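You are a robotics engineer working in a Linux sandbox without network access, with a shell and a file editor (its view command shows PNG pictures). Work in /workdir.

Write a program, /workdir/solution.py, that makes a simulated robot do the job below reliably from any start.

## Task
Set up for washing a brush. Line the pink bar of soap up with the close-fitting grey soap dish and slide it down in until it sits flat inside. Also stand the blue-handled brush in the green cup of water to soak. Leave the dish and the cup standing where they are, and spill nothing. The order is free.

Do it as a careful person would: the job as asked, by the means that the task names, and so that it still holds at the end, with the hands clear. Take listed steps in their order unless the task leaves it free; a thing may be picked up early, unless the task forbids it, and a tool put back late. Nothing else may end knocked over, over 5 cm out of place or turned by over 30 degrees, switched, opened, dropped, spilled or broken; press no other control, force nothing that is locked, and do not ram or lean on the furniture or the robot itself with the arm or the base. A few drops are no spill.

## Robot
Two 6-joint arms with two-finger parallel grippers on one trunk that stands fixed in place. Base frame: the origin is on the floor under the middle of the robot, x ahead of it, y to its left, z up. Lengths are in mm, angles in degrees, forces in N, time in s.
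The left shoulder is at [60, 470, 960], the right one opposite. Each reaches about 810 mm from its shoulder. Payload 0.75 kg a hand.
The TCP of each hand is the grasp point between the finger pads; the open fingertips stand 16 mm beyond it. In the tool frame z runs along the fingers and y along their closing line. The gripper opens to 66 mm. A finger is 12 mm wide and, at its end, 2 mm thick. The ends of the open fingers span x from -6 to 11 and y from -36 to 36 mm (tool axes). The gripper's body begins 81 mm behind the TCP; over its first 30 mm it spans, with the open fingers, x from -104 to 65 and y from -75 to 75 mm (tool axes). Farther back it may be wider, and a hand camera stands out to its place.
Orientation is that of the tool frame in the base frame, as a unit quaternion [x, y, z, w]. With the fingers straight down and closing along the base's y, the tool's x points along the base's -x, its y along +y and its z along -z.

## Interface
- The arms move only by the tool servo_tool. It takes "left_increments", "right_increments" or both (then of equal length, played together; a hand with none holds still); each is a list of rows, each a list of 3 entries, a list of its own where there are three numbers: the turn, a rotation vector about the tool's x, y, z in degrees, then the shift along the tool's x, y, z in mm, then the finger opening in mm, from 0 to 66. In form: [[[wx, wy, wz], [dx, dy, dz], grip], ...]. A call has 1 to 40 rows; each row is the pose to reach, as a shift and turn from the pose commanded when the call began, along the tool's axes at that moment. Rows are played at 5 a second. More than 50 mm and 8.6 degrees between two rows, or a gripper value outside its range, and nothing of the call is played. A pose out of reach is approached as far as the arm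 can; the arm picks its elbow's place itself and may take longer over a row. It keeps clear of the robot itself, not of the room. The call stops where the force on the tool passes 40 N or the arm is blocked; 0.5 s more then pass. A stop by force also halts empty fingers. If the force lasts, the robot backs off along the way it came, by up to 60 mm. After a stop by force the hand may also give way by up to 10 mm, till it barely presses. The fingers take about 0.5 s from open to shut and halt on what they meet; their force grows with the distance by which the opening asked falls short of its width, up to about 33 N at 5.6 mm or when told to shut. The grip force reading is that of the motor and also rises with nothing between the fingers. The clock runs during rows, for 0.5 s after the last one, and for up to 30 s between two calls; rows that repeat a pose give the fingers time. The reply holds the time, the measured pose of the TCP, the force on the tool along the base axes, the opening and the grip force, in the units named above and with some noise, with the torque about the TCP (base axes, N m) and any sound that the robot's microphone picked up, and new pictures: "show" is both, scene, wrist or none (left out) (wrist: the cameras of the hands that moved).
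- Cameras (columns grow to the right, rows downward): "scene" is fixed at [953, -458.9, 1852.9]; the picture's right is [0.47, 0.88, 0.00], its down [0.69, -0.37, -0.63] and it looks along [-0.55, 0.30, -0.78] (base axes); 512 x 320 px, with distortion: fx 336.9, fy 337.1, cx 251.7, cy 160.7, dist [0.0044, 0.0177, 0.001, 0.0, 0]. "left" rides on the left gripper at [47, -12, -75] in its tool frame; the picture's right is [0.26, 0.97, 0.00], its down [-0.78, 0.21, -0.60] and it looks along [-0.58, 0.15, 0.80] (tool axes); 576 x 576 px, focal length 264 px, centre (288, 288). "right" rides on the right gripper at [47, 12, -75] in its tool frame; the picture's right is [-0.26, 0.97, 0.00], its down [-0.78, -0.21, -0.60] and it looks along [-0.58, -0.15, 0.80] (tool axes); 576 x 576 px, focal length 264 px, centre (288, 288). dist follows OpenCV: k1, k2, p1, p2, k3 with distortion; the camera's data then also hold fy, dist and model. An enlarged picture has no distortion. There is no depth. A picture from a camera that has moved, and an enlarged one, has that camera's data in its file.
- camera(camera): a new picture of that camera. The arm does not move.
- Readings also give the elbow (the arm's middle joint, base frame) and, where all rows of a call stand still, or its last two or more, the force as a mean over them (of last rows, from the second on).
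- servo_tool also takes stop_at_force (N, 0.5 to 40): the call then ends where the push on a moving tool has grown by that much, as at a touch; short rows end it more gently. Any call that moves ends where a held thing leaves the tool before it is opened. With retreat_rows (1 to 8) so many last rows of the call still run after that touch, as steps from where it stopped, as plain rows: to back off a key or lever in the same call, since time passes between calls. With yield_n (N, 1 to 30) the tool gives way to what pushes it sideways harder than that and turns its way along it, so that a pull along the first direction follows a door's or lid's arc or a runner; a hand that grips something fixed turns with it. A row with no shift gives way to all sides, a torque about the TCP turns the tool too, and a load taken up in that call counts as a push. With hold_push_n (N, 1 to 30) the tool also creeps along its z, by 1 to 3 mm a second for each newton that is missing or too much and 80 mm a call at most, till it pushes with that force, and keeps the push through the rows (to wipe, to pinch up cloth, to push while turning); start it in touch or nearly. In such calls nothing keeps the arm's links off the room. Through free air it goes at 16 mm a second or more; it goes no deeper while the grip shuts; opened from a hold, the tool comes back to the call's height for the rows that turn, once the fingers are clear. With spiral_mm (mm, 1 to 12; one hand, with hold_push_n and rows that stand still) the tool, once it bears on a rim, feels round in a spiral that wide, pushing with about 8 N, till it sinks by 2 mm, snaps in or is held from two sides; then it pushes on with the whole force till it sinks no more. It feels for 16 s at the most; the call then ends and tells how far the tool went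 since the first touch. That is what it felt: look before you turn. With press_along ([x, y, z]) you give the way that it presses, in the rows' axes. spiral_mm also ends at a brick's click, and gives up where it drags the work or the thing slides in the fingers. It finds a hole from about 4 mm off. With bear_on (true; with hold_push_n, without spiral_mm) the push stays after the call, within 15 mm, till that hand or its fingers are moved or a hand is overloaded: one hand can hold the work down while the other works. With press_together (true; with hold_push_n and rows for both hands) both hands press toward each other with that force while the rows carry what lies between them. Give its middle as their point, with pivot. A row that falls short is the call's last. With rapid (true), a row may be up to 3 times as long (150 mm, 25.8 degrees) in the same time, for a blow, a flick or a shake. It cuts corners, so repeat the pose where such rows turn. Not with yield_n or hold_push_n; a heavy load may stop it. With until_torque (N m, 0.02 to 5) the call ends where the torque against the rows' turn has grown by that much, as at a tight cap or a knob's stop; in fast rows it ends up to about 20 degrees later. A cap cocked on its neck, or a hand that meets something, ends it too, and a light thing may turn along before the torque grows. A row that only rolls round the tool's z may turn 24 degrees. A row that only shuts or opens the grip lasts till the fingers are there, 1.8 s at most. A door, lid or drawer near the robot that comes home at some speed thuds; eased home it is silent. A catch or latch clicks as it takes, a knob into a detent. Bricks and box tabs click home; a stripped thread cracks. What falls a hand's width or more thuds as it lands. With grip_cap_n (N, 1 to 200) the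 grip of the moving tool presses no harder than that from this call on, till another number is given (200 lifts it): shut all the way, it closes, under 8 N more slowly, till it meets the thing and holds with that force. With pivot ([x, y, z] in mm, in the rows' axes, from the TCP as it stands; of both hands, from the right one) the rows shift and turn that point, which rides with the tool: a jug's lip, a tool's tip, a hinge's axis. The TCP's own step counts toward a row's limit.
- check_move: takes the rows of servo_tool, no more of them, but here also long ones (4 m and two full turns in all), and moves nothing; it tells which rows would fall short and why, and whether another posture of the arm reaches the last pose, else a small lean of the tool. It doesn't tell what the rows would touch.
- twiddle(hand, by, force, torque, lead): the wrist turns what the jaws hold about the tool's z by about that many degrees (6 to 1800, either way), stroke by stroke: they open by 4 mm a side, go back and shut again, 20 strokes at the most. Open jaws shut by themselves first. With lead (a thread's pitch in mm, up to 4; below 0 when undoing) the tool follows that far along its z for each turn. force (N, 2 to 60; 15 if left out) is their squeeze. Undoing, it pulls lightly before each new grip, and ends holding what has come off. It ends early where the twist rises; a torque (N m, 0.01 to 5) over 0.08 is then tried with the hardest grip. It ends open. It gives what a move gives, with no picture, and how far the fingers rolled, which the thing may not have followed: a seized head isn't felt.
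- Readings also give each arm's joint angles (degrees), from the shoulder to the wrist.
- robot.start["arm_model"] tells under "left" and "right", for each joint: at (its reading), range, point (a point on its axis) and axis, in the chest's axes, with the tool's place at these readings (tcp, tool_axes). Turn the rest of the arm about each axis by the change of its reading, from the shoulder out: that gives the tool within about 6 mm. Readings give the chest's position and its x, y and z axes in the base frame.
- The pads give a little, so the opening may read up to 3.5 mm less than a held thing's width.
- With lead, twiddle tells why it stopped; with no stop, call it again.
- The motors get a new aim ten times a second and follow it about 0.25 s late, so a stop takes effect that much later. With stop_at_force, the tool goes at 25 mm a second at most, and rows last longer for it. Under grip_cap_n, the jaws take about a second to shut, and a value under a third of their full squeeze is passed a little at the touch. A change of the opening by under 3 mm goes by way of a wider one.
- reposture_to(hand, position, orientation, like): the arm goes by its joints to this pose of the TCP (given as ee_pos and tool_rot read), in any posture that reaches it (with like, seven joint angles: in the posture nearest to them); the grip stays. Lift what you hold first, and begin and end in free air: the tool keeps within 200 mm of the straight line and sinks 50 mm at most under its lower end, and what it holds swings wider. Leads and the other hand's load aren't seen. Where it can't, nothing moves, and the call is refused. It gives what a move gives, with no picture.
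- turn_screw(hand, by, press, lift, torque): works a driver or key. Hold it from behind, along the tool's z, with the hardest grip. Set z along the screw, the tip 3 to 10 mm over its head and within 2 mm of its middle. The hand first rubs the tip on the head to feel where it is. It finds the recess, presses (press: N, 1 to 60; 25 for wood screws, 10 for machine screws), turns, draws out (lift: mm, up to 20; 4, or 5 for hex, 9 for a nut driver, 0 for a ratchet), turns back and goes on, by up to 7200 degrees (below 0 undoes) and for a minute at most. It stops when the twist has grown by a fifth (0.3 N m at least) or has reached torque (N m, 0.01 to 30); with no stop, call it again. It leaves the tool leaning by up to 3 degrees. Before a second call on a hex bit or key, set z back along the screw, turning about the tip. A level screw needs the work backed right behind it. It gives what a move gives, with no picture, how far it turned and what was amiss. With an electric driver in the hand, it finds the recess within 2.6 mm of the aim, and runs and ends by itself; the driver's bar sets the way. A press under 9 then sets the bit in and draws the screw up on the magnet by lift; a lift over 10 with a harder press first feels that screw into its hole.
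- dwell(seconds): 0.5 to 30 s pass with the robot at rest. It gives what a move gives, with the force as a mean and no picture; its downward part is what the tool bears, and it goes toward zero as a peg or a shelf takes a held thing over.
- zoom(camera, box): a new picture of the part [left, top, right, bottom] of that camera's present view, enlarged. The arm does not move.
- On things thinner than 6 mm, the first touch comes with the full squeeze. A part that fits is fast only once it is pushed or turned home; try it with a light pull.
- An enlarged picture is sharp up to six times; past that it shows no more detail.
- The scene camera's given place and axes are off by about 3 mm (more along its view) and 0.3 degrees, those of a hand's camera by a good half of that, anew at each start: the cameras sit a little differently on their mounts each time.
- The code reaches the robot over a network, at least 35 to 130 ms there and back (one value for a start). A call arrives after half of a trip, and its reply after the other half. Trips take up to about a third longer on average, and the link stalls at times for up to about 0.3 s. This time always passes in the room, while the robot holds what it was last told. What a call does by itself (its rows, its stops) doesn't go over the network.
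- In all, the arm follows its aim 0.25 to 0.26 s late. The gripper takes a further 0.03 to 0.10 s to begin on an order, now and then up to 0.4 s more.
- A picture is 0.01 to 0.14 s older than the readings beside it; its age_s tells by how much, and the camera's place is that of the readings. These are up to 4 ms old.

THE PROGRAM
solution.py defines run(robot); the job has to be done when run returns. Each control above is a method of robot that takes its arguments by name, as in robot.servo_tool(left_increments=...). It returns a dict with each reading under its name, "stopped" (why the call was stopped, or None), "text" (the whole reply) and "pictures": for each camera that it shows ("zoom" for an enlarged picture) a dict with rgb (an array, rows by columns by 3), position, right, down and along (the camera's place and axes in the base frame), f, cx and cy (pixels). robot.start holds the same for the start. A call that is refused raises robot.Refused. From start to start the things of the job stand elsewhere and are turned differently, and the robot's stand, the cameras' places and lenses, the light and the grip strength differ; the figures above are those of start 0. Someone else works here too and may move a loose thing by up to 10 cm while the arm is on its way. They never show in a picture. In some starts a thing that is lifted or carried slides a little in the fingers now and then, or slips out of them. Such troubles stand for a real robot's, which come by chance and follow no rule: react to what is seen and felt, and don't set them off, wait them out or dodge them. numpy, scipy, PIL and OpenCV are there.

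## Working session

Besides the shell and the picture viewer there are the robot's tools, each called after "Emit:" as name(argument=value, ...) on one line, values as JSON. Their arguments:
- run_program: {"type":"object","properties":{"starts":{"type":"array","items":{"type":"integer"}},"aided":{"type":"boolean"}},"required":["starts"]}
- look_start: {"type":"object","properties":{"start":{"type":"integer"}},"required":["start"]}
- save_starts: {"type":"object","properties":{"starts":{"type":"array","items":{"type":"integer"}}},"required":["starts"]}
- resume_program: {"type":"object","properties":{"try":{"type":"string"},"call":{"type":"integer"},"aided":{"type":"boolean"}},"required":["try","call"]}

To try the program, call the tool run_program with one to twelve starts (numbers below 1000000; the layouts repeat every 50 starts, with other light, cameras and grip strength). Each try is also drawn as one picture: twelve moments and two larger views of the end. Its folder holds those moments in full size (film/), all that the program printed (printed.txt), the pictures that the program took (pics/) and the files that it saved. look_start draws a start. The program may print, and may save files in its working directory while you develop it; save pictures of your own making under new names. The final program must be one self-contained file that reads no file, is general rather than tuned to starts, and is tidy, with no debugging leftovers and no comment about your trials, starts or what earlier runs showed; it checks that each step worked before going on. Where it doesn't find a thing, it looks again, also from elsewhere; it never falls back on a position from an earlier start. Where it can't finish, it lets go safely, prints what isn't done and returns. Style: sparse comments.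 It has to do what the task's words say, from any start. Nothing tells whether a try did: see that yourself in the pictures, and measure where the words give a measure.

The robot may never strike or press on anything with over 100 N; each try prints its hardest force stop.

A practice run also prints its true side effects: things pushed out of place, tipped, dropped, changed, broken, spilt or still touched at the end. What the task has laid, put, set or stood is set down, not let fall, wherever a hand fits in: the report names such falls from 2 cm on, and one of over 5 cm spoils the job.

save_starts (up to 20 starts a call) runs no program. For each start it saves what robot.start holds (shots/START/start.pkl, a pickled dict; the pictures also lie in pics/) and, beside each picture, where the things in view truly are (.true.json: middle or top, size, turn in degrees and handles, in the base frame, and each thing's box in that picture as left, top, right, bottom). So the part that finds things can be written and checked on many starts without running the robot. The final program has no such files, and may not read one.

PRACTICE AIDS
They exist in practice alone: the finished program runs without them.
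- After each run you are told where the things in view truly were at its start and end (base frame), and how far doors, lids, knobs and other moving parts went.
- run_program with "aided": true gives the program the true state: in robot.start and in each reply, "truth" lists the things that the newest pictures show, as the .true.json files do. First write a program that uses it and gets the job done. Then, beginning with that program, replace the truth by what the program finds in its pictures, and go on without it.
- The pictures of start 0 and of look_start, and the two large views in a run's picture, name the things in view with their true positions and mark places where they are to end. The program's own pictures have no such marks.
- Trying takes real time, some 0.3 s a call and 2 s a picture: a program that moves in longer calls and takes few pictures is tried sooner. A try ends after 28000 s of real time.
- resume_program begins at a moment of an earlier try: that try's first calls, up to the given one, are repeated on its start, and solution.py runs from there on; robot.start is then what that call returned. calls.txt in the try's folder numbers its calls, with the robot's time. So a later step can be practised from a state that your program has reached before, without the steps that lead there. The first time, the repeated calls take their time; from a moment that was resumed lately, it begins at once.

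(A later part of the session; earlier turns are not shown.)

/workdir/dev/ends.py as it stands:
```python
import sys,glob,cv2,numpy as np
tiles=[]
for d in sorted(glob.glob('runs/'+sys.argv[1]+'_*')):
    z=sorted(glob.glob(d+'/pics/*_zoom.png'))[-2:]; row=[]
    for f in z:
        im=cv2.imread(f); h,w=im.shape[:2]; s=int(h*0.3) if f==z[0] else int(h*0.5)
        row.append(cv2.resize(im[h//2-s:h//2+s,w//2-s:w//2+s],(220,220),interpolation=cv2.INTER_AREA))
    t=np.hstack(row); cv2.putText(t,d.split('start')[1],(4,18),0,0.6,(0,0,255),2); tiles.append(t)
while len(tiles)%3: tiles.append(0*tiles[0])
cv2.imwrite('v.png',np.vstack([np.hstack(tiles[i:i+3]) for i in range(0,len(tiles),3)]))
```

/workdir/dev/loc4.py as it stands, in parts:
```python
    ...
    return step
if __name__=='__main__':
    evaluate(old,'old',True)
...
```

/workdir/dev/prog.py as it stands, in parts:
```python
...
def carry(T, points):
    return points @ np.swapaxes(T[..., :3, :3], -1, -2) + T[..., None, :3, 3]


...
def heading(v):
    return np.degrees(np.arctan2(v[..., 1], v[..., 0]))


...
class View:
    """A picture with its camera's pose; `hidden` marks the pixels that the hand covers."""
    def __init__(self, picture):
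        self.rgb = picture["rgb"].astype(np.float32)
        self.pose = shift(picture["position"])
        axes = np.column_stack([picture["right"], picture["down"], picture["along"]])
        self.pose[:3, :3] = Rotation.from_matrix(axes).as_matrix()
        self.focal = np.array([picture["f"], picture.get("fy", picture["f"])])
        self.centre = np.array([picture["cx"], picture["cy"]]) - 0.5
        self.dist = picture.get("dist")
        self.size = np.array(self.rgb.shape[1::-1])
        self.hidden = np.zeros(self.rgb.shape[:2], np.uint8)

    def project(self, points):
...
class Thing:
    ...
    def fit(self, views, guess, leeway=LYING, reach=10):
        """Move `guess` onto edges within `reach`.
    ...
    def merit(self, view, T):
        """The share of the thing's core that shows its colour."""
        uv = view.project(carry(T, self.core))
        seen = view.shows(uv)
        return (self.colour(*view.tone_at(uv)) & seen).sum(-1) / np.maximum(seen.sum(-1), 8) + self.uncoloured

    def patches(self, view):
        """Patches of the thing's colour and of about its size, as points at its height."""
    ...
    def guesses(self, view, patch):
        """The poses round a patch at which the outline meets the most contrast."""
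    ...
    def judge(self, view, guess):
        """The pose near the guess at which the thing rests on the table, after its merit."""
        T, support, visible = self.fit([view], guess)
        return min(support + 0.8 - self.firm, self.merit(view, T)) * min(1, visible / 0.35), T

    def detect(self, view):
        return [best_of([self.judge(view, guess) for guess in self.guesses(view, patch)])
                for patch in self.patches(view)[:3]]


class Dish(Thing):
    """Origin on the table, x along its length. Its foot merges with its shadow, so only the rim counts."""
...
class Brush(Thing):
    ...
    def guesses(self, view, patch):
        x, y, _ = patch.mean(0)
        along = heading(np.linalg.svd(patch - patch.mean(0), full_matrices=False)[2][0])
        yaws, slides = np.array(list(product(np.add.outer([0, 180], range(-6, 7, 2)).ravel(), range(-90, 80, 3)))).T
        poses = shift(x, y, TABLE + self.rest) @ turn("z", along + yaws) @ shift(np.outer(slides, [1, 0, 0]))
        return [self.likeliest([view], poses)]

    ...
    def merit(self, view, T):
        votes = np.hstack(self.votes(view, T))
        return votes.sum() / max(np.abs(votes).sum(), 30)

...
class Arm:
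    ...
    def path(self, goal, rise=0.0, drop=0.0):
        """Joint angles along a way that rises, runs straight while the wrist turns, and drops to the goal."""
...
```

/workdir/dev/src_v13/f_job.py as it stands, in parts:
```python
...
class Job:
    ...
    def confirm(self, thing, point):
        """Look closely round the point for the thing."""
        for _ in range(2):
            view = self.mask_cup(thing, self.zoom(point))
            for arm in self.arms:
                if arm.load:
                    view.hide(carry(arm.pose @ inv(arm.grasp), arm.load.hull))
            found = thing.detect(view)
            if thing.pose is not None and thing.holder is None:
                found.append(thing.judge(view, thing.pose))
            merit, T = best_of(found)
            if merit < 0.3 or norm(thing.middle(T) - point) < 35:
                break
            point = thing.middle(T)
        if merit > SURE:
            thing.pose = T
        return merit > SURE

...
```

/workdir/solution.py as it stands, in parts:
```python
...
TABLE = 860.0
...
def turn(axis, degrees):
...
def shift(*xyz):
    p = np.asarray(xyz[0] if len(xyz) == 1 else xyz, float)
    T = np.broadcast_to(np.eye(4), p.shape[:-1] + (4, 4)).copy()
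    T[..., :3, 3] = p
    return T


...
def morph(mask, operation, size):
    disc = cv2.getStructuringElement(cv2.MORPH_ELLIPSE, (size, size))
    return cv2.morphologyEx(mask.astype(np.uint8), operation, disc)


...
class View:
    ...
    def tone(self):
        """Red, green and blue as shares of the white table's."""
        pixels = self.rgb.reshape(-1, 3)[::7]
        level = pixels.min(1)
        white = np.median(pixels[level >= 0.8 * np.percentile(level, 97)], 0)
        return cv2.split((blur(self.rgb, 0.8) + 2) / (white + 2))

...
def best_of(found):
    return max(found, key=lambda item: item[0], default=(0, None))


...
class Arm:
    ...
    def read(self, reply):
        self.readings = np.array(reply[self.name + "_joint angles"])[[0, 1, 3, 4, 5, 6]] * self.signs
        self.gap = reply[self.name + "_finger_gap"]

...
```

View /workdir/v.png

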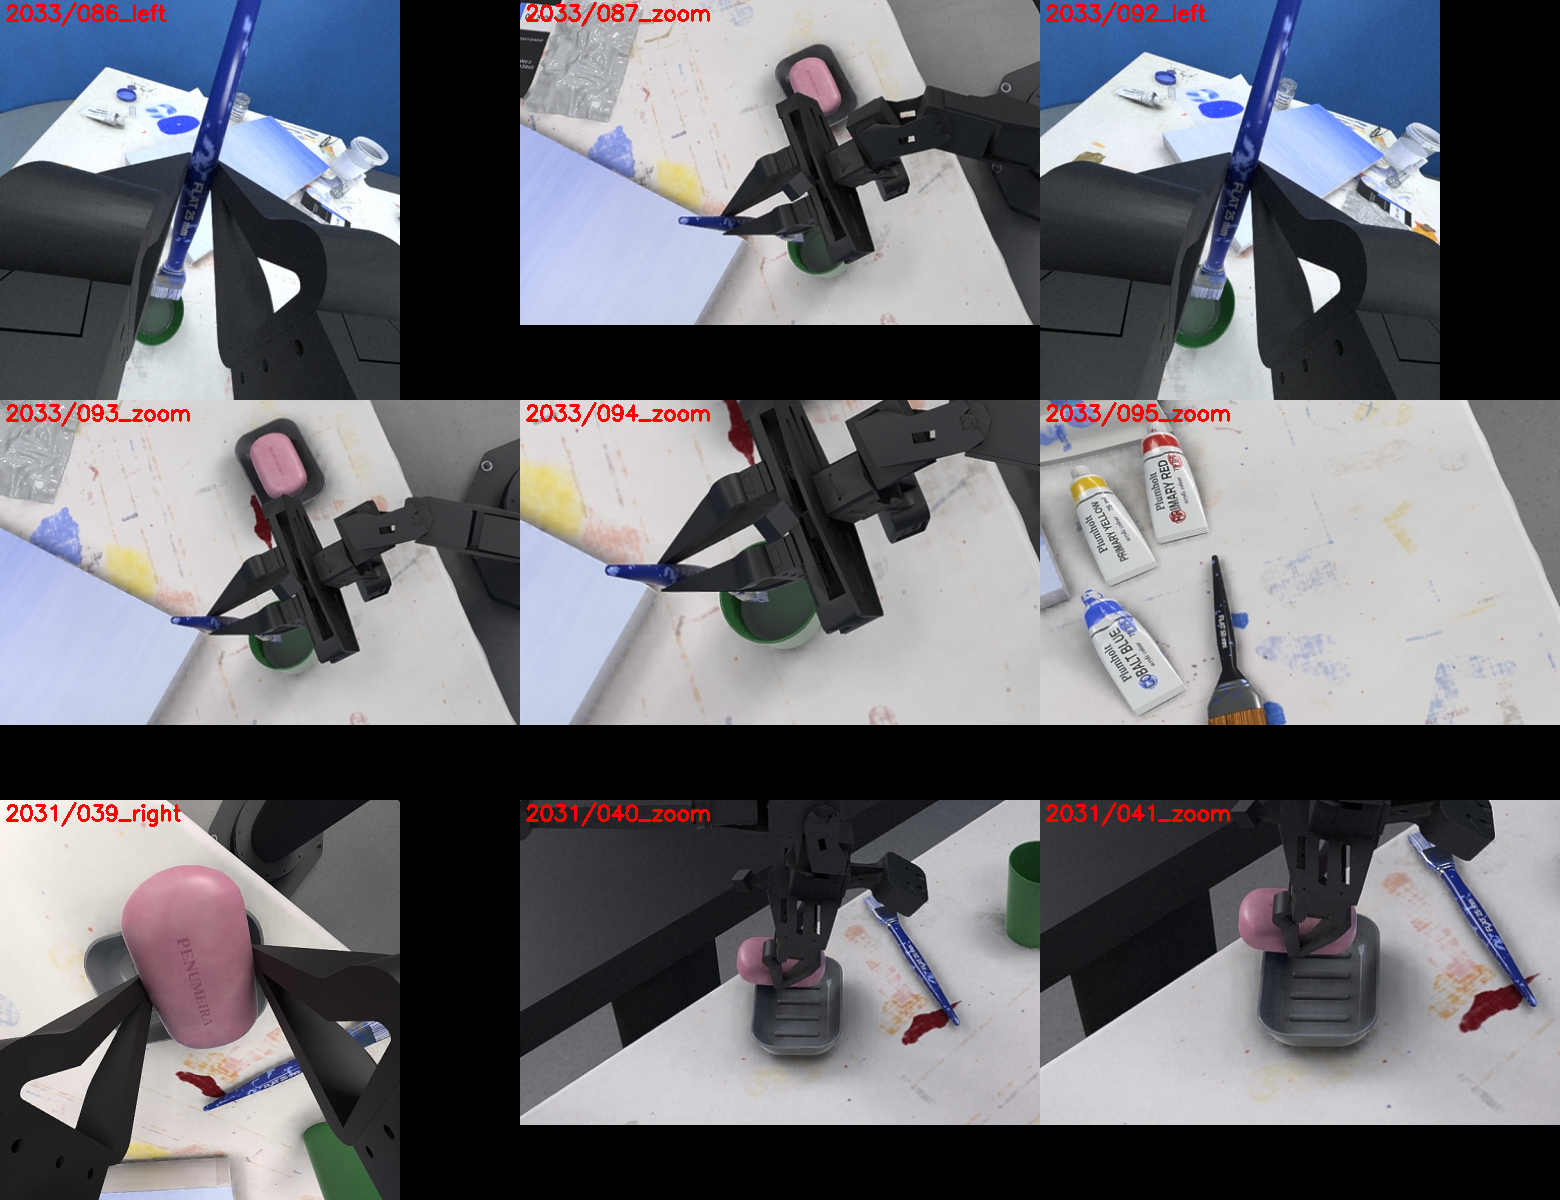

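```bash
cd /workdir && cat > dev/dd.py <<'E'
import sys,glob,json,re; sys.path.insert(0,'dev')
from prog import *
np.set_printoptions(precision=1,suppress=True)
def load(f):
    j=json.load(open(f[:-4]+'.json')); j['rgb']=cv2.imread(f)[...,::-1]
    for k in ('position','right','down','along'): j[k]=np.array(j[k])
    return View(j)
if __name__=='__main__':
    t=[]
    for n in sys.argv[2:]:
        f=f'runs/{sys.argv[1]}/pics/{int(n):03d}_zoom.png'; v=load(f); d=Dish(); im=cv2.imread(f)
        for p in d.patches(v)[:3]:
            for g in d.guesses(v,p):
                m,T=d.judge(v,g); print(n,'guess',g[:2,3],round(heading(g[:3,0])),'->',round(m,2),T[:2,3],round(heading(T[:3,0])),np.round(d.fit([v],g)[1:],2)*100, round(d.merit(v,T),2))
        for m,T in d.detect(v):
            for p in v.project(carry(T,d.points[:48])): cv2.circle(im,(int(p[0]),int(p[1])),1,(0,0,255),-1)
        cv2.putText(im,n,(5,20),0,0.7,(0,0,255),2); t.append(cv2.resize(im,(640,400)))
    if len(t)%2: t.append(0*t[0])
    cv2.imwrite('v.png',np.vstack([np.hstack(t[i:i+2]) for i in range(0,len(t),2)]))
E
python dev/dd.py 060_start2031 15 16 36 41
```

```text
15 guess [396.6 -67. ] 140 -> 1.0 [397.4 -67.1] 136 [87. 77.] 1.0
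15 guess [372.6 -67. ] 50 -> 0.75 [373.6 -68.8] 47 [58. 67.] 0.75
15 guess [368.6 -67. ] 40 -> 0.75 [373.6 -68.8] 47 [58. 67.] 0.75
16 guess [396.6 -66.7] 140 -> 1.0 [397.4 -67.1] 136 [86. 77.] 1.0
16 guess [372.6 -66.7] 50 -> 0.75 [373.6 -68.7] 47 [57. 67.] 0.75
16 guess [376.6 -70.7] 60 -> 0.75 [373.7 -68.6] 48 [55. 67.] 0.75
36 guess [398.1 -67. ] 140 -> 0.96 [397.5 -67.1] 137 [61. 77.] 1.0
36 guess [374.1 -67. ] 50 -> 0.89 [373.6 -68.3] 47 [54. 67.] 1.0
36 guess [370.1 -67. ] 40 -> 0.89 [373.6 -68.3] 47 [54. 67.] 1.0
41 guess [395.7 -68.2] 140 -> 0.87 [395.3 -67.1] 134 [52. 75.] 0.9
41 guess [395.7 -68.2] 130 -> 0.85 [395.9 -67.8] 134 [53. 76.] 0.85
41 guess [411.7  15.8] 160 -> 0.54 [415.5  16.9] 159 [37. 76.] 0.54
41 guess [324.3 136.4] 140 -> 0.43 [323.2 138. ] 137 [58. 24.] 0.62
41 guess [376.3  72.4] 120 -> 0.52 [375.4  67.4] 121 [34. 73.] 0.52
41 guess [328.3 108.4] 50 -> 0.22 [328.3 108.4] 50 [ 0. 22.] 0.78
```

View /workdir/v.png

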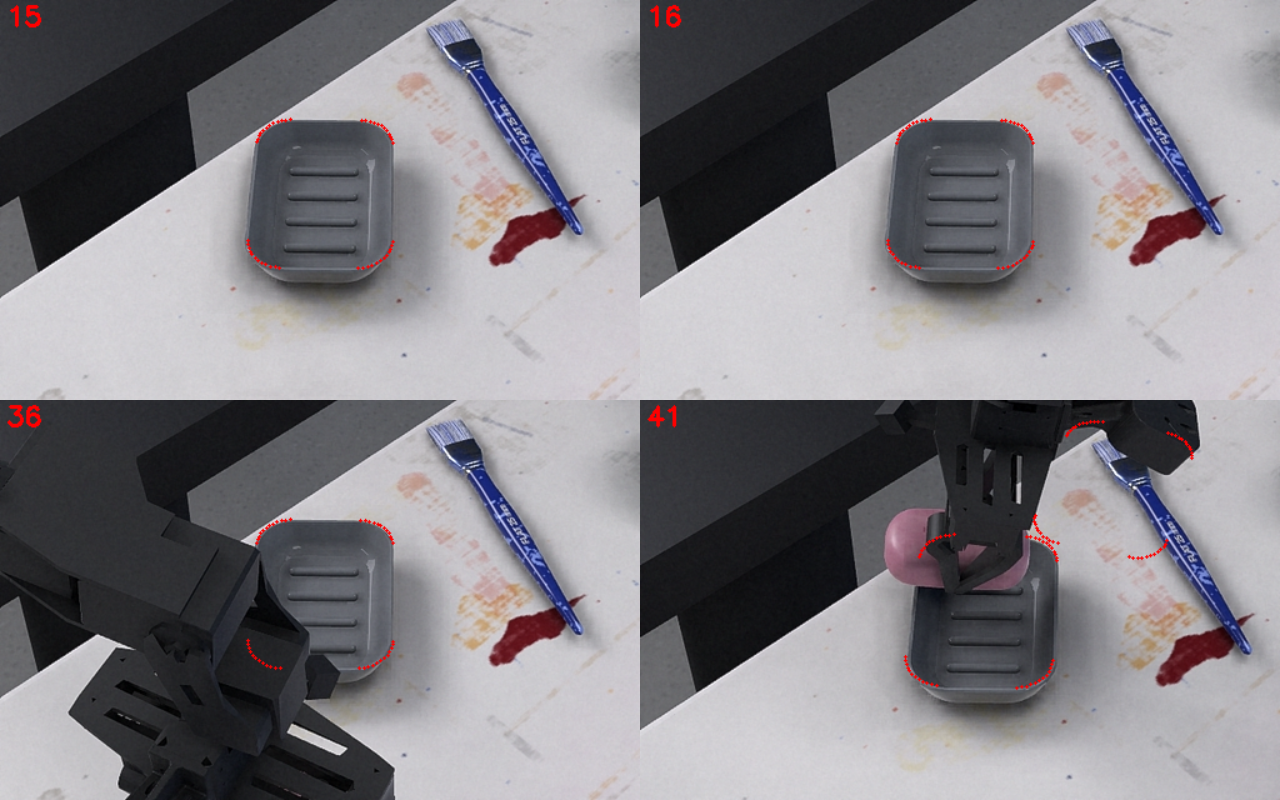

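```bash
cd /workdir && python - <<'E'
def sub(f,a,b):
    s=open(f).read(); assert s.count(a)==1,(f,a,s.count(a)); open(f,'w').write(s.replace(a,b))
sub('src/f_job.py','''            found = thing.detect(view)
            if thing.pose is not None and thing.holder is None:
                found.append(thing.judge(view, thing.pose))
            merit, T = best_of(found)
''','''            merit, T = (0, None) if thing.pose is None or thing.holder else thing.judge(view, thing.pose)
            if merit < 0.9:
                merit, T = best_of([(merit, T), *thing.detect(view)])
''')
E
./build.sh final; sed -n '/def confirm/,/return merit > SURE/p' solution.py; python - <<'E'
import sys; sys.path.insert(0,'/workdir/dev')
from dd import *
v=load('/workdir/runs/060_start2031/pics/036_zoom.png'); d=Dish()
v.hidden[:]=morph(morph(v.tone[1]<0.27,cv2.MORPH_OPEN,15)&(np.indices(v.hidden.shape)[1]<v.size[0]*0.52),cv2.MORPH_DILATE,15)
print([ (round(m,2),T[:2,3],round(heading(T[:3,0]))) for m,T in [d.judge(v,shift(397.4,-67.1,TABLE)@turn('z',136)),d.judge(v,shift(373.6,-68.3,TABLE)@turn('z',47))]])
v=load('/workdir/runs/060_start2031/pics/016_zoom.png')
for dx,dy,a in ((0,0,0),(8,0,0),(15,0,0),(0,15,0),(12,12,0),(-12,12,0),(25,0,0),(-25,0,0),(0,0,15),(0,0,30),(10,0,45),(0,0,90)):
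    m,T=d.judge(v,shift(397.4+dx,-67.1+dy,TABLE)@turn('z',136+a)); print(dx,dy,a,round(m,2),T[:2,3],round(heading(T[:3,0])))
E
```

```text
    def confirm(self, thing, point):
        """Look closely round the point for the thing."""
        for _ in range(2):
            view = self.mask_cup(thing, self.zoom(point))
            for arm in self.arms:
                if arm.load:
                    view.hide(carry(arm.pose @ inv(arm.grasp), arm.load.hull))
            merit, T = (0, None) if thing.pose is None or thing.holder else thing.judge(view, thing.pose)
            if merit < 0.9:
                merit, T = best_of([(merit, T), *thing.detect(view)])
            if merit < 0.3 or norm(thing.middle(T) - point) < 35:
                break
            point = thing.middle(T)
        if merit > SURE:
            thing.pose = T
        return merit > SURE
[(np.float64(1.0), array([397.5, -67.5]), 136), (np.float64(1.0), array([373.6, -68.4]), 47)]
0 0 0 1.0 [397.4 -67.1] 136
8 0 0 1.0 [397.4 -67.1] 136
15 0 0 1.0 [397.4 -67.1] 136
0 15 0 1.0 [397.4 -67.1] 136
12 12 0 0.61 [399.4 -65.3] 135
-12 12 0 1.0 [397.4 -67.1] 136
25 0 0 0.55 [408.4 -60.6] 114
-25 0 0 0.57 [374.5 -67.9] 138
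0 0 15 1.0 [397.4 -67.1] 136
0 0 30 0.52 [396.8 -66.5] 166
10 0 45 0.57 [394.  -72.2] -180
0 0 90 0.5 [386.5 -54. ] -134
```

Emit:
run_program(starts=[2036,2037,2038,2039,2040,2041,2042,2043,2044,2045,2046,2047])

```text
start 2036: the program ran to its end; ended at 289 s after 205 calls; force stops 0; side effects: none; picture: runs/061_start2036/film.png
truly, at the start (base frame, mm): brush soap middle [523.0, -197.0, 875.0], turned 153.0 degrees; soap dish top [526.0, 9.0, 870.0], turned -79.0 degrees; blue flat brush middle [404.0, 170.0, 866.0], turned -169.0 degrees; mixing cup middle [511.0, 294.0, 910.0], turned 56.0 degrees; blue flat brush bristles middle [301.0, 151.0, 864.0], turned to 0.4 degrees (shut 0.0, open 55.0); soap dish middle [526.0, 9.0, 872.0], turned -79.0 degrees; wide flat brush middle [620.0, -498.0, 866.0], turned 83.0 degrees
truly, at the end (base frame, mm): brush soap middle [527.0, 10.0, 884.0], turned -78.0 degrees; soap dish top [527.0, 9.0, 870.0], turned -79.0 degrees; blue flat brush middle [507.0, 261.0, 972.0], turned 85.0 degrees; mixing cup middle [511.0, 294.0, 910.0], turned 56.0 degrees; wide flat brush middle [620.0, -498.0, 866.0], turned 83.0 degrees
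truly, parts that move: blue flat brush bristles turns from 0 (shut) to 55 (open) degrees: 0.4 at the start, 0 to 0.4 on the way, 0.4 at the end; wide flat brush bristles turns from 0 (shut) to 55 (open) degrees: 0.6 at the start, 0.6 to 0.6 on the way, 0.6 at the end; mist bottle button slides from 0 (shut) to 6 (open) mm: -0 at the start, -0 to -0 on the way, -0 at the end
Working on the soap.
Setback: it slipped out.
Working on the soap.
Setback: it slipped out.
Working on the soap.
Working on the soap.
Working on the brush.
Done: the soap lies in the dish and the brush stands in the cup.

start 2037: the program ran to its end; ended at 212 s after 167 calls; force stops 0; side effects: none; picture: runs/061_start2037/film.png
truly, at the start (base frame, mm): brush soap middle [537.0, -379.0, 875.0], turned 16.0 degrees; soap dish top [525.0, -45.0, 870.0], turned -19.0 degrees; blue flat brush middle [461.0, 113.0, 866.0], turned 44.0 degrees; mixing cup middle [521.0, 362.0, 910.0], turned 57.0 degrees; soap dish middle [525.0, -45.0, 872.0], turned -19.0 degrees; blue flat brush bristles middle [537.0, 186.0, 864.0], turned to 0.4 degrees (shut 0.0, open 55.0)
truly, at the end (base frame, mm): brush soap middle [525.0, -42.0, 884.0], turned -19.0 degrees; soap dish top [525.0, -45.0, 870.0], turned -19.0 degrees; blue flat brush middle [532.0, 331.0, 972.0], turned 110.0 degrees; mixing cup middle [521.0, 362.0, 910.0], turned 57.0 degrees
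truly, parts that move: blue flat brush bristles turns from 0 (shut) to 55 (open) degrees: 0.4 at the start, -0.1 to 0.4 on the way, 0.4 at the end; wide flat brush bristles turns from 0 (shut) to 55 (open) degrees: 0.6 at the start, 0.6 to 0.6 on the way, 0.6 at the end; mist bottle button slides from 0 (shut) to 6 (open) mm: -0 at the start, -0 to -0 on the way, -0 at the end
Working on the soap.
Setback: the soap is not where it was.
Working on the soap.
Working on the soap.
Working on the brush.
Done: the soap lies in the dish and the brush stands in the cup.

start 2038: the program ran to its end; ended at 145 s after 119 calls; force stops 0; side effects: none; picture: runs/061_start2038/film.png
truly, at the start (base frame, mm): brush soap middle [509.0, -386.0, 875.0], turned 5.0 degrees; soap dish top [408.0, -14.0, 870.0], turned -99.0 degrees; blue flat brush middle [380.0, 194.0, 866.0], turned -90.0 degrees; mixing cup middle [499.0, 220.0, 910.0], turned 40.0 degrees; blue flat brush bristles middle [380.0, 89.0, 864.0], turned to 0.4 degrees (shut 0.0, open 55.0); soap dish middle [408.0, -14.0, 872.0], turned -99.0 degrees
truly, at the end (base frame, mm): brush soap middle [410.0, -14.0, 884.0], turned -98.0 degrees; soap dish top [408.0, -14.0, 870.0], turned -99.0 degrees; blue flat brush middle [513.0, 190.0, 972.0], turned 115.0 degrees; mixing cup middle [499.0, 220.0, 910.0], turned 40.0 degrees; wide flat brush middle [620.0, -498.0, 866.0], turned 83.0 degrees
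truly, parts that move: blue flat brush bristles turns from 0 (shut) to 55 (open) degrees: 0.4 at the start, 0 to 0.4 on the way, 0.3 at the end; wide flat brush bristles turns from 0 (shut) to 55 (open) degrees: 0.6 at the start, 0.6 to 0.6 on the way, 0.6 at the end; mist bottle button slides from 0 (shut) to 6 (open) mm: -0 at the start, -0 to -0 on the way, -0 at the end
Working on the soap.
Setback: the soap is not where it was.
Working on the soap.
Working on the brush.
Done: the soap lies in the dish and the brush stands in the cup.

start 2039: the program ran to its end; ended at 132 s after 101 calls; force stops 0; side effects: none; picture: runs/061_start2039/film.png
truly, at the start (base frame, mm): brush soap middle [580.0, -384.0, 875.0], turned -76.0 degrees; soap dish top [529.0, -56.0, 870.0], turned 95.0 degrees; blue flat brush middle [474.0, 75.0, 866.0], turned 167.0 degrees; mixing cup middle [549.0, 249.0, 910.0], turned -176.0 degrees; blue flat brush bristles middle [371.0, 97.0, 864.0], turned to 0.4 degrees (shut 0.0, open 55.0); soap dish middle [529.0, -56.0, 872.0], turned 95.0 degrees
truly, at the end (base frame, mm): brush soap middle [526.0, -57.0, 884.0], turned 95.0 degrees; soap dish top [528.0, -57.0, 870.0], turned 95.0 degrees; blue flat brush middle [549.0, 216.0, 972.0], turned 90.0 degrees; mixing cup middle [549.0, 249.0, 910.0], turned -176.0 degrees
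truly, parts that move: blue flat brush bristles turns from 0 (shut) to 55 (open) degrees: 0.4 at the start, 0 to 0.4 on the way, 0.3 at the end; wide flat brush bristles turns from 0 (shut) to 55 (open) degrees: 0.6 at the start, 0.6 to 0.6 on the way, 0.6 at the end; mist bottle button slides from 0 (shut) to 6 (open) mm: -0 at the start, -0 to -0 on the way, -0 at the end
Working on the soap.
Working on the brush.
Done: the soap lies in the dish and the brush stands in the cup.

start 2040: the program ran to its end; ended at 246 s after 180 calls; force stops 0; side effects: none; picture: runs/061_start2040/film.png
truly, at the start (base frame, mm): brush soap middle [485.0, -215.0, 875.0], turned 157.0 degrees; soap dish top [473.0, -10.0, 870.0], turned 109.0 degrees; blue flat brush middle [536.0, 305.0, 866.0], turned -94.0 degrees; mixing cup middle [618.0, 112.0, 910.0], turned -58.0 degrees; soap dish middle [473.0, -10.0, 872.0], turned 109.0 degrees; blue flat brush bristles middle [530.0, 200.0, 864.0], turned to 0.4 degrees (shut 0.0, open 55.0)
truly, at the end (base frame, mm): brush soap middle [478.0, -10.0, 884.0], turned -74.0 degrees; soap dish top [473.0, -10.0, 870.0], turned 109.0 degrees; blue flat brush middle [650.0, 106.0, 972.0], turned 170.0 degrees; mixing cup middle [618.0, 112.0, 910.0], turned -58.0 degrees
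truly, parts that move: blue flat brush bristles turns from 0 (shut) to 55 (open) degrees: 0.4 at the start, 0 to 0.4 on the way, 0.3 at the end; wide flat brush bristles turns from 0 (shut) to 55 (open) degrees: 0.6 at the start, 0.6 to 0.6 on the way, 0.6 at the end
Working on the soap.
Setback: it slipped out.
Working on the soap.
Setback: it slipped out.
Working on the soap.
Working on the soap.
Working on the brush.
Done: the soap lies in the dish and the brush stands in the cup.

start 2041: the program ran to its end; ended at 117 s after 97 calls; force stops 0; side effects: none; picture: runs/061_start2041/film.png
truly, at the start (base frame, mm): brush soap middle [550.0, -207.0, 875.0], turned -80.0 degrees; soap dish top [469.0, -46.0, 870.0], turned 108.0 degrees; blue flat brush middle [353.0, 148.0, 866.0], turned -86.0 degrees; mixing cup middle [449.0, 352.0, 910.0], turned -27.0 degrees; blue flat brush bristles middle [361.0, 44.0, 864.0], turned to 0.4 degrees (shut 0.0, open 55.0); soap dish middle [469.0, -46.0, 872.0], turned 108.0 degrees
truly, at the end (base frame, mm): brush soap middle [470.0, -47.0, 884.0], turned -71.0 degrees; soap dish top [469.0, -46.0, 870.0], turned 108.0 degrees; blue flat brush middle [448.0, 319.0, 973.0], turned 87.0 degrees; mixing cup middle [449.0, 352.0, 910.0], turned -27.0 degrees; wide flat brush middle [620.0, -498.0, 866.0], turned 83.0 degrees
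truly, parts that move: blue flat brush bristles turns from 0 (shut) to 55 (open) degrees: 0.4 at the start, 0 to 0.4 on the way, 0.2 at the end; wide flat brush bristles turns from 0 (shut) to 55 (open) degrees: 0.6 at the start, 0.6 to 0.6 on the way, 0.6 at the end; mist bottle button slides from 0 (shut) to 6 (open) mm: -0 at the start, -0 to -0 on the way, -0 at the end
Working on the soap.
Working on the brush.
Done: the soap lies in the dish and the brush stands in the cup.

start 2042: the program ran to its end; ended at 209 s after 147 calls; force stops 0; side effects: none; picture: runs/061_start2042/film.png
truly, at the start (base frame, mm): brush soap middle [499.0, -255.0, 875.0], turned 122.0 degrees; soap dish top [568.0, -65.0, 870.0], turned -56.0 degrees; blue flat brush middle [392.0, 109.0, 866.0], turned -100.0 degrees; mixing cup middle [581.0, 229.0, 910.0], turned -153.0 degrees; blue flat brush bristles middle [373.0, 6.0, 864.0], turned to 0.4 degrees (shut 0.0, open 55.0); soap dish middle [568.0, -65.0, 872.0], turned -56.0 degrees
truly, at the end (base frame, mm): brush soap middle [564.0, -63.0, 884.0], turned -57.0 degrees; soap dish top [566.0, -65.0, 870.0], turned -55.0 degrees; blue flat brush middle [599.0, 201.0, 973.0], turned 119.0 degrees; mixing cup middle [581.0, 229.0, 910.0], turned -153.0 degrees
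truly, parts that move: blue flat brush bristles turns from 0 (shut) to 55 (open) degrees: 0.4 at the start, 0 to 0.4 on the way, 0.3 at the end; wide flat brush bristles turns from 0 (shut) to 55 (open) degrees: 0.6 at the start, 0.6 to 0.6 on the way, 0.6 at the end
Working on the soap.
Working on the soap.
Working on the brush.
Done: the soap lies in the dish and the brush stands in the cup.

start 2043: the program ran to its end; ended at 145 s after 113 calls; force stops 0; side effects: none; picture: runs/061_start2043/film.png
truly, at the start (base frame, mm): brush soap middle [507.0, -79.0, 875.0], turned 173.0 degrees; soap dish top [382.0, -97.0, 870.0], turned -1.0 degrees; blue flat brush middle [447.0, 122.0, 866.0], turned 171.0 degrees; mixing cup middle [446.0, 306.0, 910.0], turned 95.0 degrees; soap dish middle [382.0, -97.0, 872.0], turned -1.0 degrees; blue flat brush bristles middle [343.0, 138.0, 864.0], turned to 0.4 degrees (shut 0.0, open 55.0)
truly, at the end (base frame, mm): brush soap middle [383.0, -97.0, 884.0], turned 176.0 degrees; soap dish top [382.0, -97.0, 870.0], turned -1.0 degrees; blue flat brush middle [436.0, 274.0, 973.0], turned 74.0 degrees; mixing cup middle [446.0, 306.0, 910.0], turned 95.0 degrees; wide flat brush middle [620.0, -448.0, 866.0], turned 83.0 degrees
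truly, parts that move: blue flat brush bristles turns from 0 (shut) to 55 (open) degrees: 0.4 at the start, 0 to 0.5 on the way, 0.5 at the end; wide flat brush bristles turns from 0 (shut) to 55 (open) degrees: 0.6 at the start, 0.6 to 0.6 on the way, 0.6 at the end
Working on the soap.
Working on the brush.
Done: the soap lies in the dish and the brush stands in the cup.

start 2044: the program ran to its end; ended at 119 s after 100 calls; force stops 0; side effects: none; picture: runs/061_start2044/film.png
truly, at the start (base frame, mm): brush soap middle [326.0, -262.0, 875.0], turned -160.0 degrees; soap dish top [429.0, -71.0, 870.0], turned 94.0 degrees; blue flat brush middle [309.0, 273.0, 866.0], turned -122.0 degrees; mixing cup middle [432.0, 254.0, 910.0], turned 73.0 degrees; blue flat brush bristles middle [253.0, 184.0, 864.0], turned to 0.4 degrees (shut 0.0, open 55.0); soap dish middle [429.0, -71.0, 872.0], turned 94.0 degrees
truly, at the end (base frame, mm): brush soap middle [429.0, -70.0, 884.0], turned 92.0 degrees; soap dish top [429.0, -71.0, 870.0], turned 94.0 degrees; blue flat brush middle [434.0, 221.0, 973.0], turned 92.0 degrees; mixing cup middle [432.0, 254.0, 910.0], turned 73.0 degrees; wide flat brush middle [520.0, -448.0, 866.0], turned 83.0 degrees; wide flat brush bristles middle [533.0, -334.0, 866.0], turned to 0.6 degrees (shut 0.0, open 55.0); primary red paint tube middle [528.0, -649.0, 871.0], turned -90.0 degrees; cobalt blue paint tube middle [610.0, -459.0, 871.0], turned -72.0 degrees; cobalt blue tube cap middle [625.0, -521.0, 880.0], turned -72.0 degrees; primary yellow paint tube middle [598.0, -620.0, 871.0], turned -78.0 degrees
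truly, parts that move: blue flat brush bristles turns from 0 (shut) to 55 (open) degrees: 0.4 at the start, 0 to 0.4 on the way, 0.4 at the end; wide flat brush bristles turns from 0 (shut) to 55 (open) degrees: 0.6 at the start, 0.6 to 0.6 on the way, 0.6 at the end
Working on the soap.
Working on the brush.
Done: the soap lies in the dish and the brush stands in the cup.

start 2045: the program ran to its end; ended at 151 s after 123 calls; force stops 0; side effects: none; picture: runs/061_start2045/film.png
truly, at the start (base frame, mm): brush soap middle [491.0, -320.0, 875.0], turned 71.0 degrees; soap dish top [479.0, -181.0, 870.0], turned -43.0 degrees; blue flat brush middle [374.0, 126.0, 866.0], turned -90.0 degrees; mixing cup middle [579.0, 329.0, 910.0], turned -87.0 degrees; blue flat brush bristles middle [374.0, 21.0, 864.0], turned to 0.4 degrees (shut 0.0, open 55.0); soap dish middle [479.0, -181.0, 872.0], turned -43.0 degrees
truly, at the end (base frame, mm): brush soap middle [480.0, -181.0, 884.0], turned 137.0 degrees; soap dish top [479.0, -181.0, 870.0], turned -43.0 degrees; blue flat brush middle [599.0, 303.0, 972.0], turned 130.0 degrees; mixing cup middle [579.0, 329.0, 910.0], turned -86.0 degrees
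truly, parts that move: blue flat brush bristles turns from 0 (shut) to 55 (open) degrees: 0.4 at the start, 0 to 0.4 on the way, 0.4 at the end; wide flat brush bristles turns from 0 (shut) to 55 (open) degrees: 0.6 at the start, 0.6 to 0.6 on the way, 0.6 at the end
Working on the soap.
Working on the brush.
Setback: the brush is not where it was.
Working on the brush.
Done: the soap lies in the dish and the brush stands in the cup.

start 2046: the program ran to its end; ended at 146 s after 108 calls; force stops 0; side effects: none; picture: runs/061_start2046/film.png
truly, at the start (base frame, mm): brush soap middle [572.0, -168.0, 875.0], turned -127.0 degrees; soap dish top [435.0, 48.0, 870.0], turned -153.0 degrees; blue flat brush middle [535.0, 318.0, 866.0], turned -142.0 degrees; mixing cup middle [521.0, 193.0, 910.0], turned -100.0 degrees; blue flat brush bristles middle [452.0, 253.0, 864.0], turned to 0.4 degrees (shut 0.0, open 55.0); soap dish middle [435.0, 48.0, 872.0], turned -153.0 degrees
truly, at the end (base frame, mm): brush soap middle [435.0, 48.0, 884.0], turned -154.0 degrees; soap dish top [435.0, 48.0, 870.0], turned -153.0 degrees; blue flat brush middle [526.0, 160.0, 973.0], turned 97.0 degrees; mixing cup middle [521.0, 193.0, 910.0], turned -100.0 degrees
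truly, parts that move: blue flat brush bristles turns from 0 (shut) to 55 (open) degrees: 0.4 at the start, 0 to 0.4 on the way, 0.4 at the end; wide flat brush bristles turns from 0 (shut) to 55 (open) degrees: 0.6 at the start, 0.6 to 0.6 on the way, 0.6 at the end; mist bottle button slides from 0 (shut) to 6 (open) mm: -0 at the start, -0 to -0 on the way, -0 at the end
Working on the soap.
Working on the brush.
Done: the soap lies in the dish and the brush stands in the cup.

start 2047: the program ran to its end; ended at 125 s after 97 calls; force stops 0; side effects: none; picture: runs/061_start2047/film.png
truly, at the start (base frame, mm): brush soap middle [548.0, -390.0, 875.0], turned -24.0 degrees; soap dish top [471.0, -84.0, 870.0], turned 96.0 degrees; blue flat brush middle [410.0, 238.0, 866.0], turned -102.0 degrees; mixing cup middle [517.0, 166.0, 910.0], turned -25.0 degrees; blue flat brush bristles middle [389.0, 135.0, 864.0], turned to 0.4 degrees (shut 0.0, open 55.0); soap dish middle [471.0, -84.0, 872.0], turned 96.0 degrees
truly, at the end (base frame, mm): brush soap middle [471.0, -85.0, 884.0], turned 95.0 degrees; soap dish top [471.0, -84.0, 870.0], turned 96.0 degrees; blue flat brush middle [521.0, 133.0, 972.0], turned 98.0 degrees; mixing cup middle [517.0, 166.0, 910.0], turned -25.0 degrees
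truly, parts that move: blue flat brush bristles turns from 0 (shut) to 55 (open) degrees: 0.4 at the start, 0 to 0.4 on the way, 0.3 at the end; wide flat brush bristles turns from 0 (shut) to 55 (open) degrees: 0.6 at the start, 0.6 to 0.6 on the way, 0.6 at the end; mist bottle button slides from 0 (shut) to 6 (open) mm: -0 at the start, -0 to -0 on the way, -0 at the end
Working on the soap.
Working on the brush.
Done: the soap lies in the dish and the brush stands in the cup.
```

```bash
cd /workdir && python dev/ends.py 061
```

```text
(no output)
```

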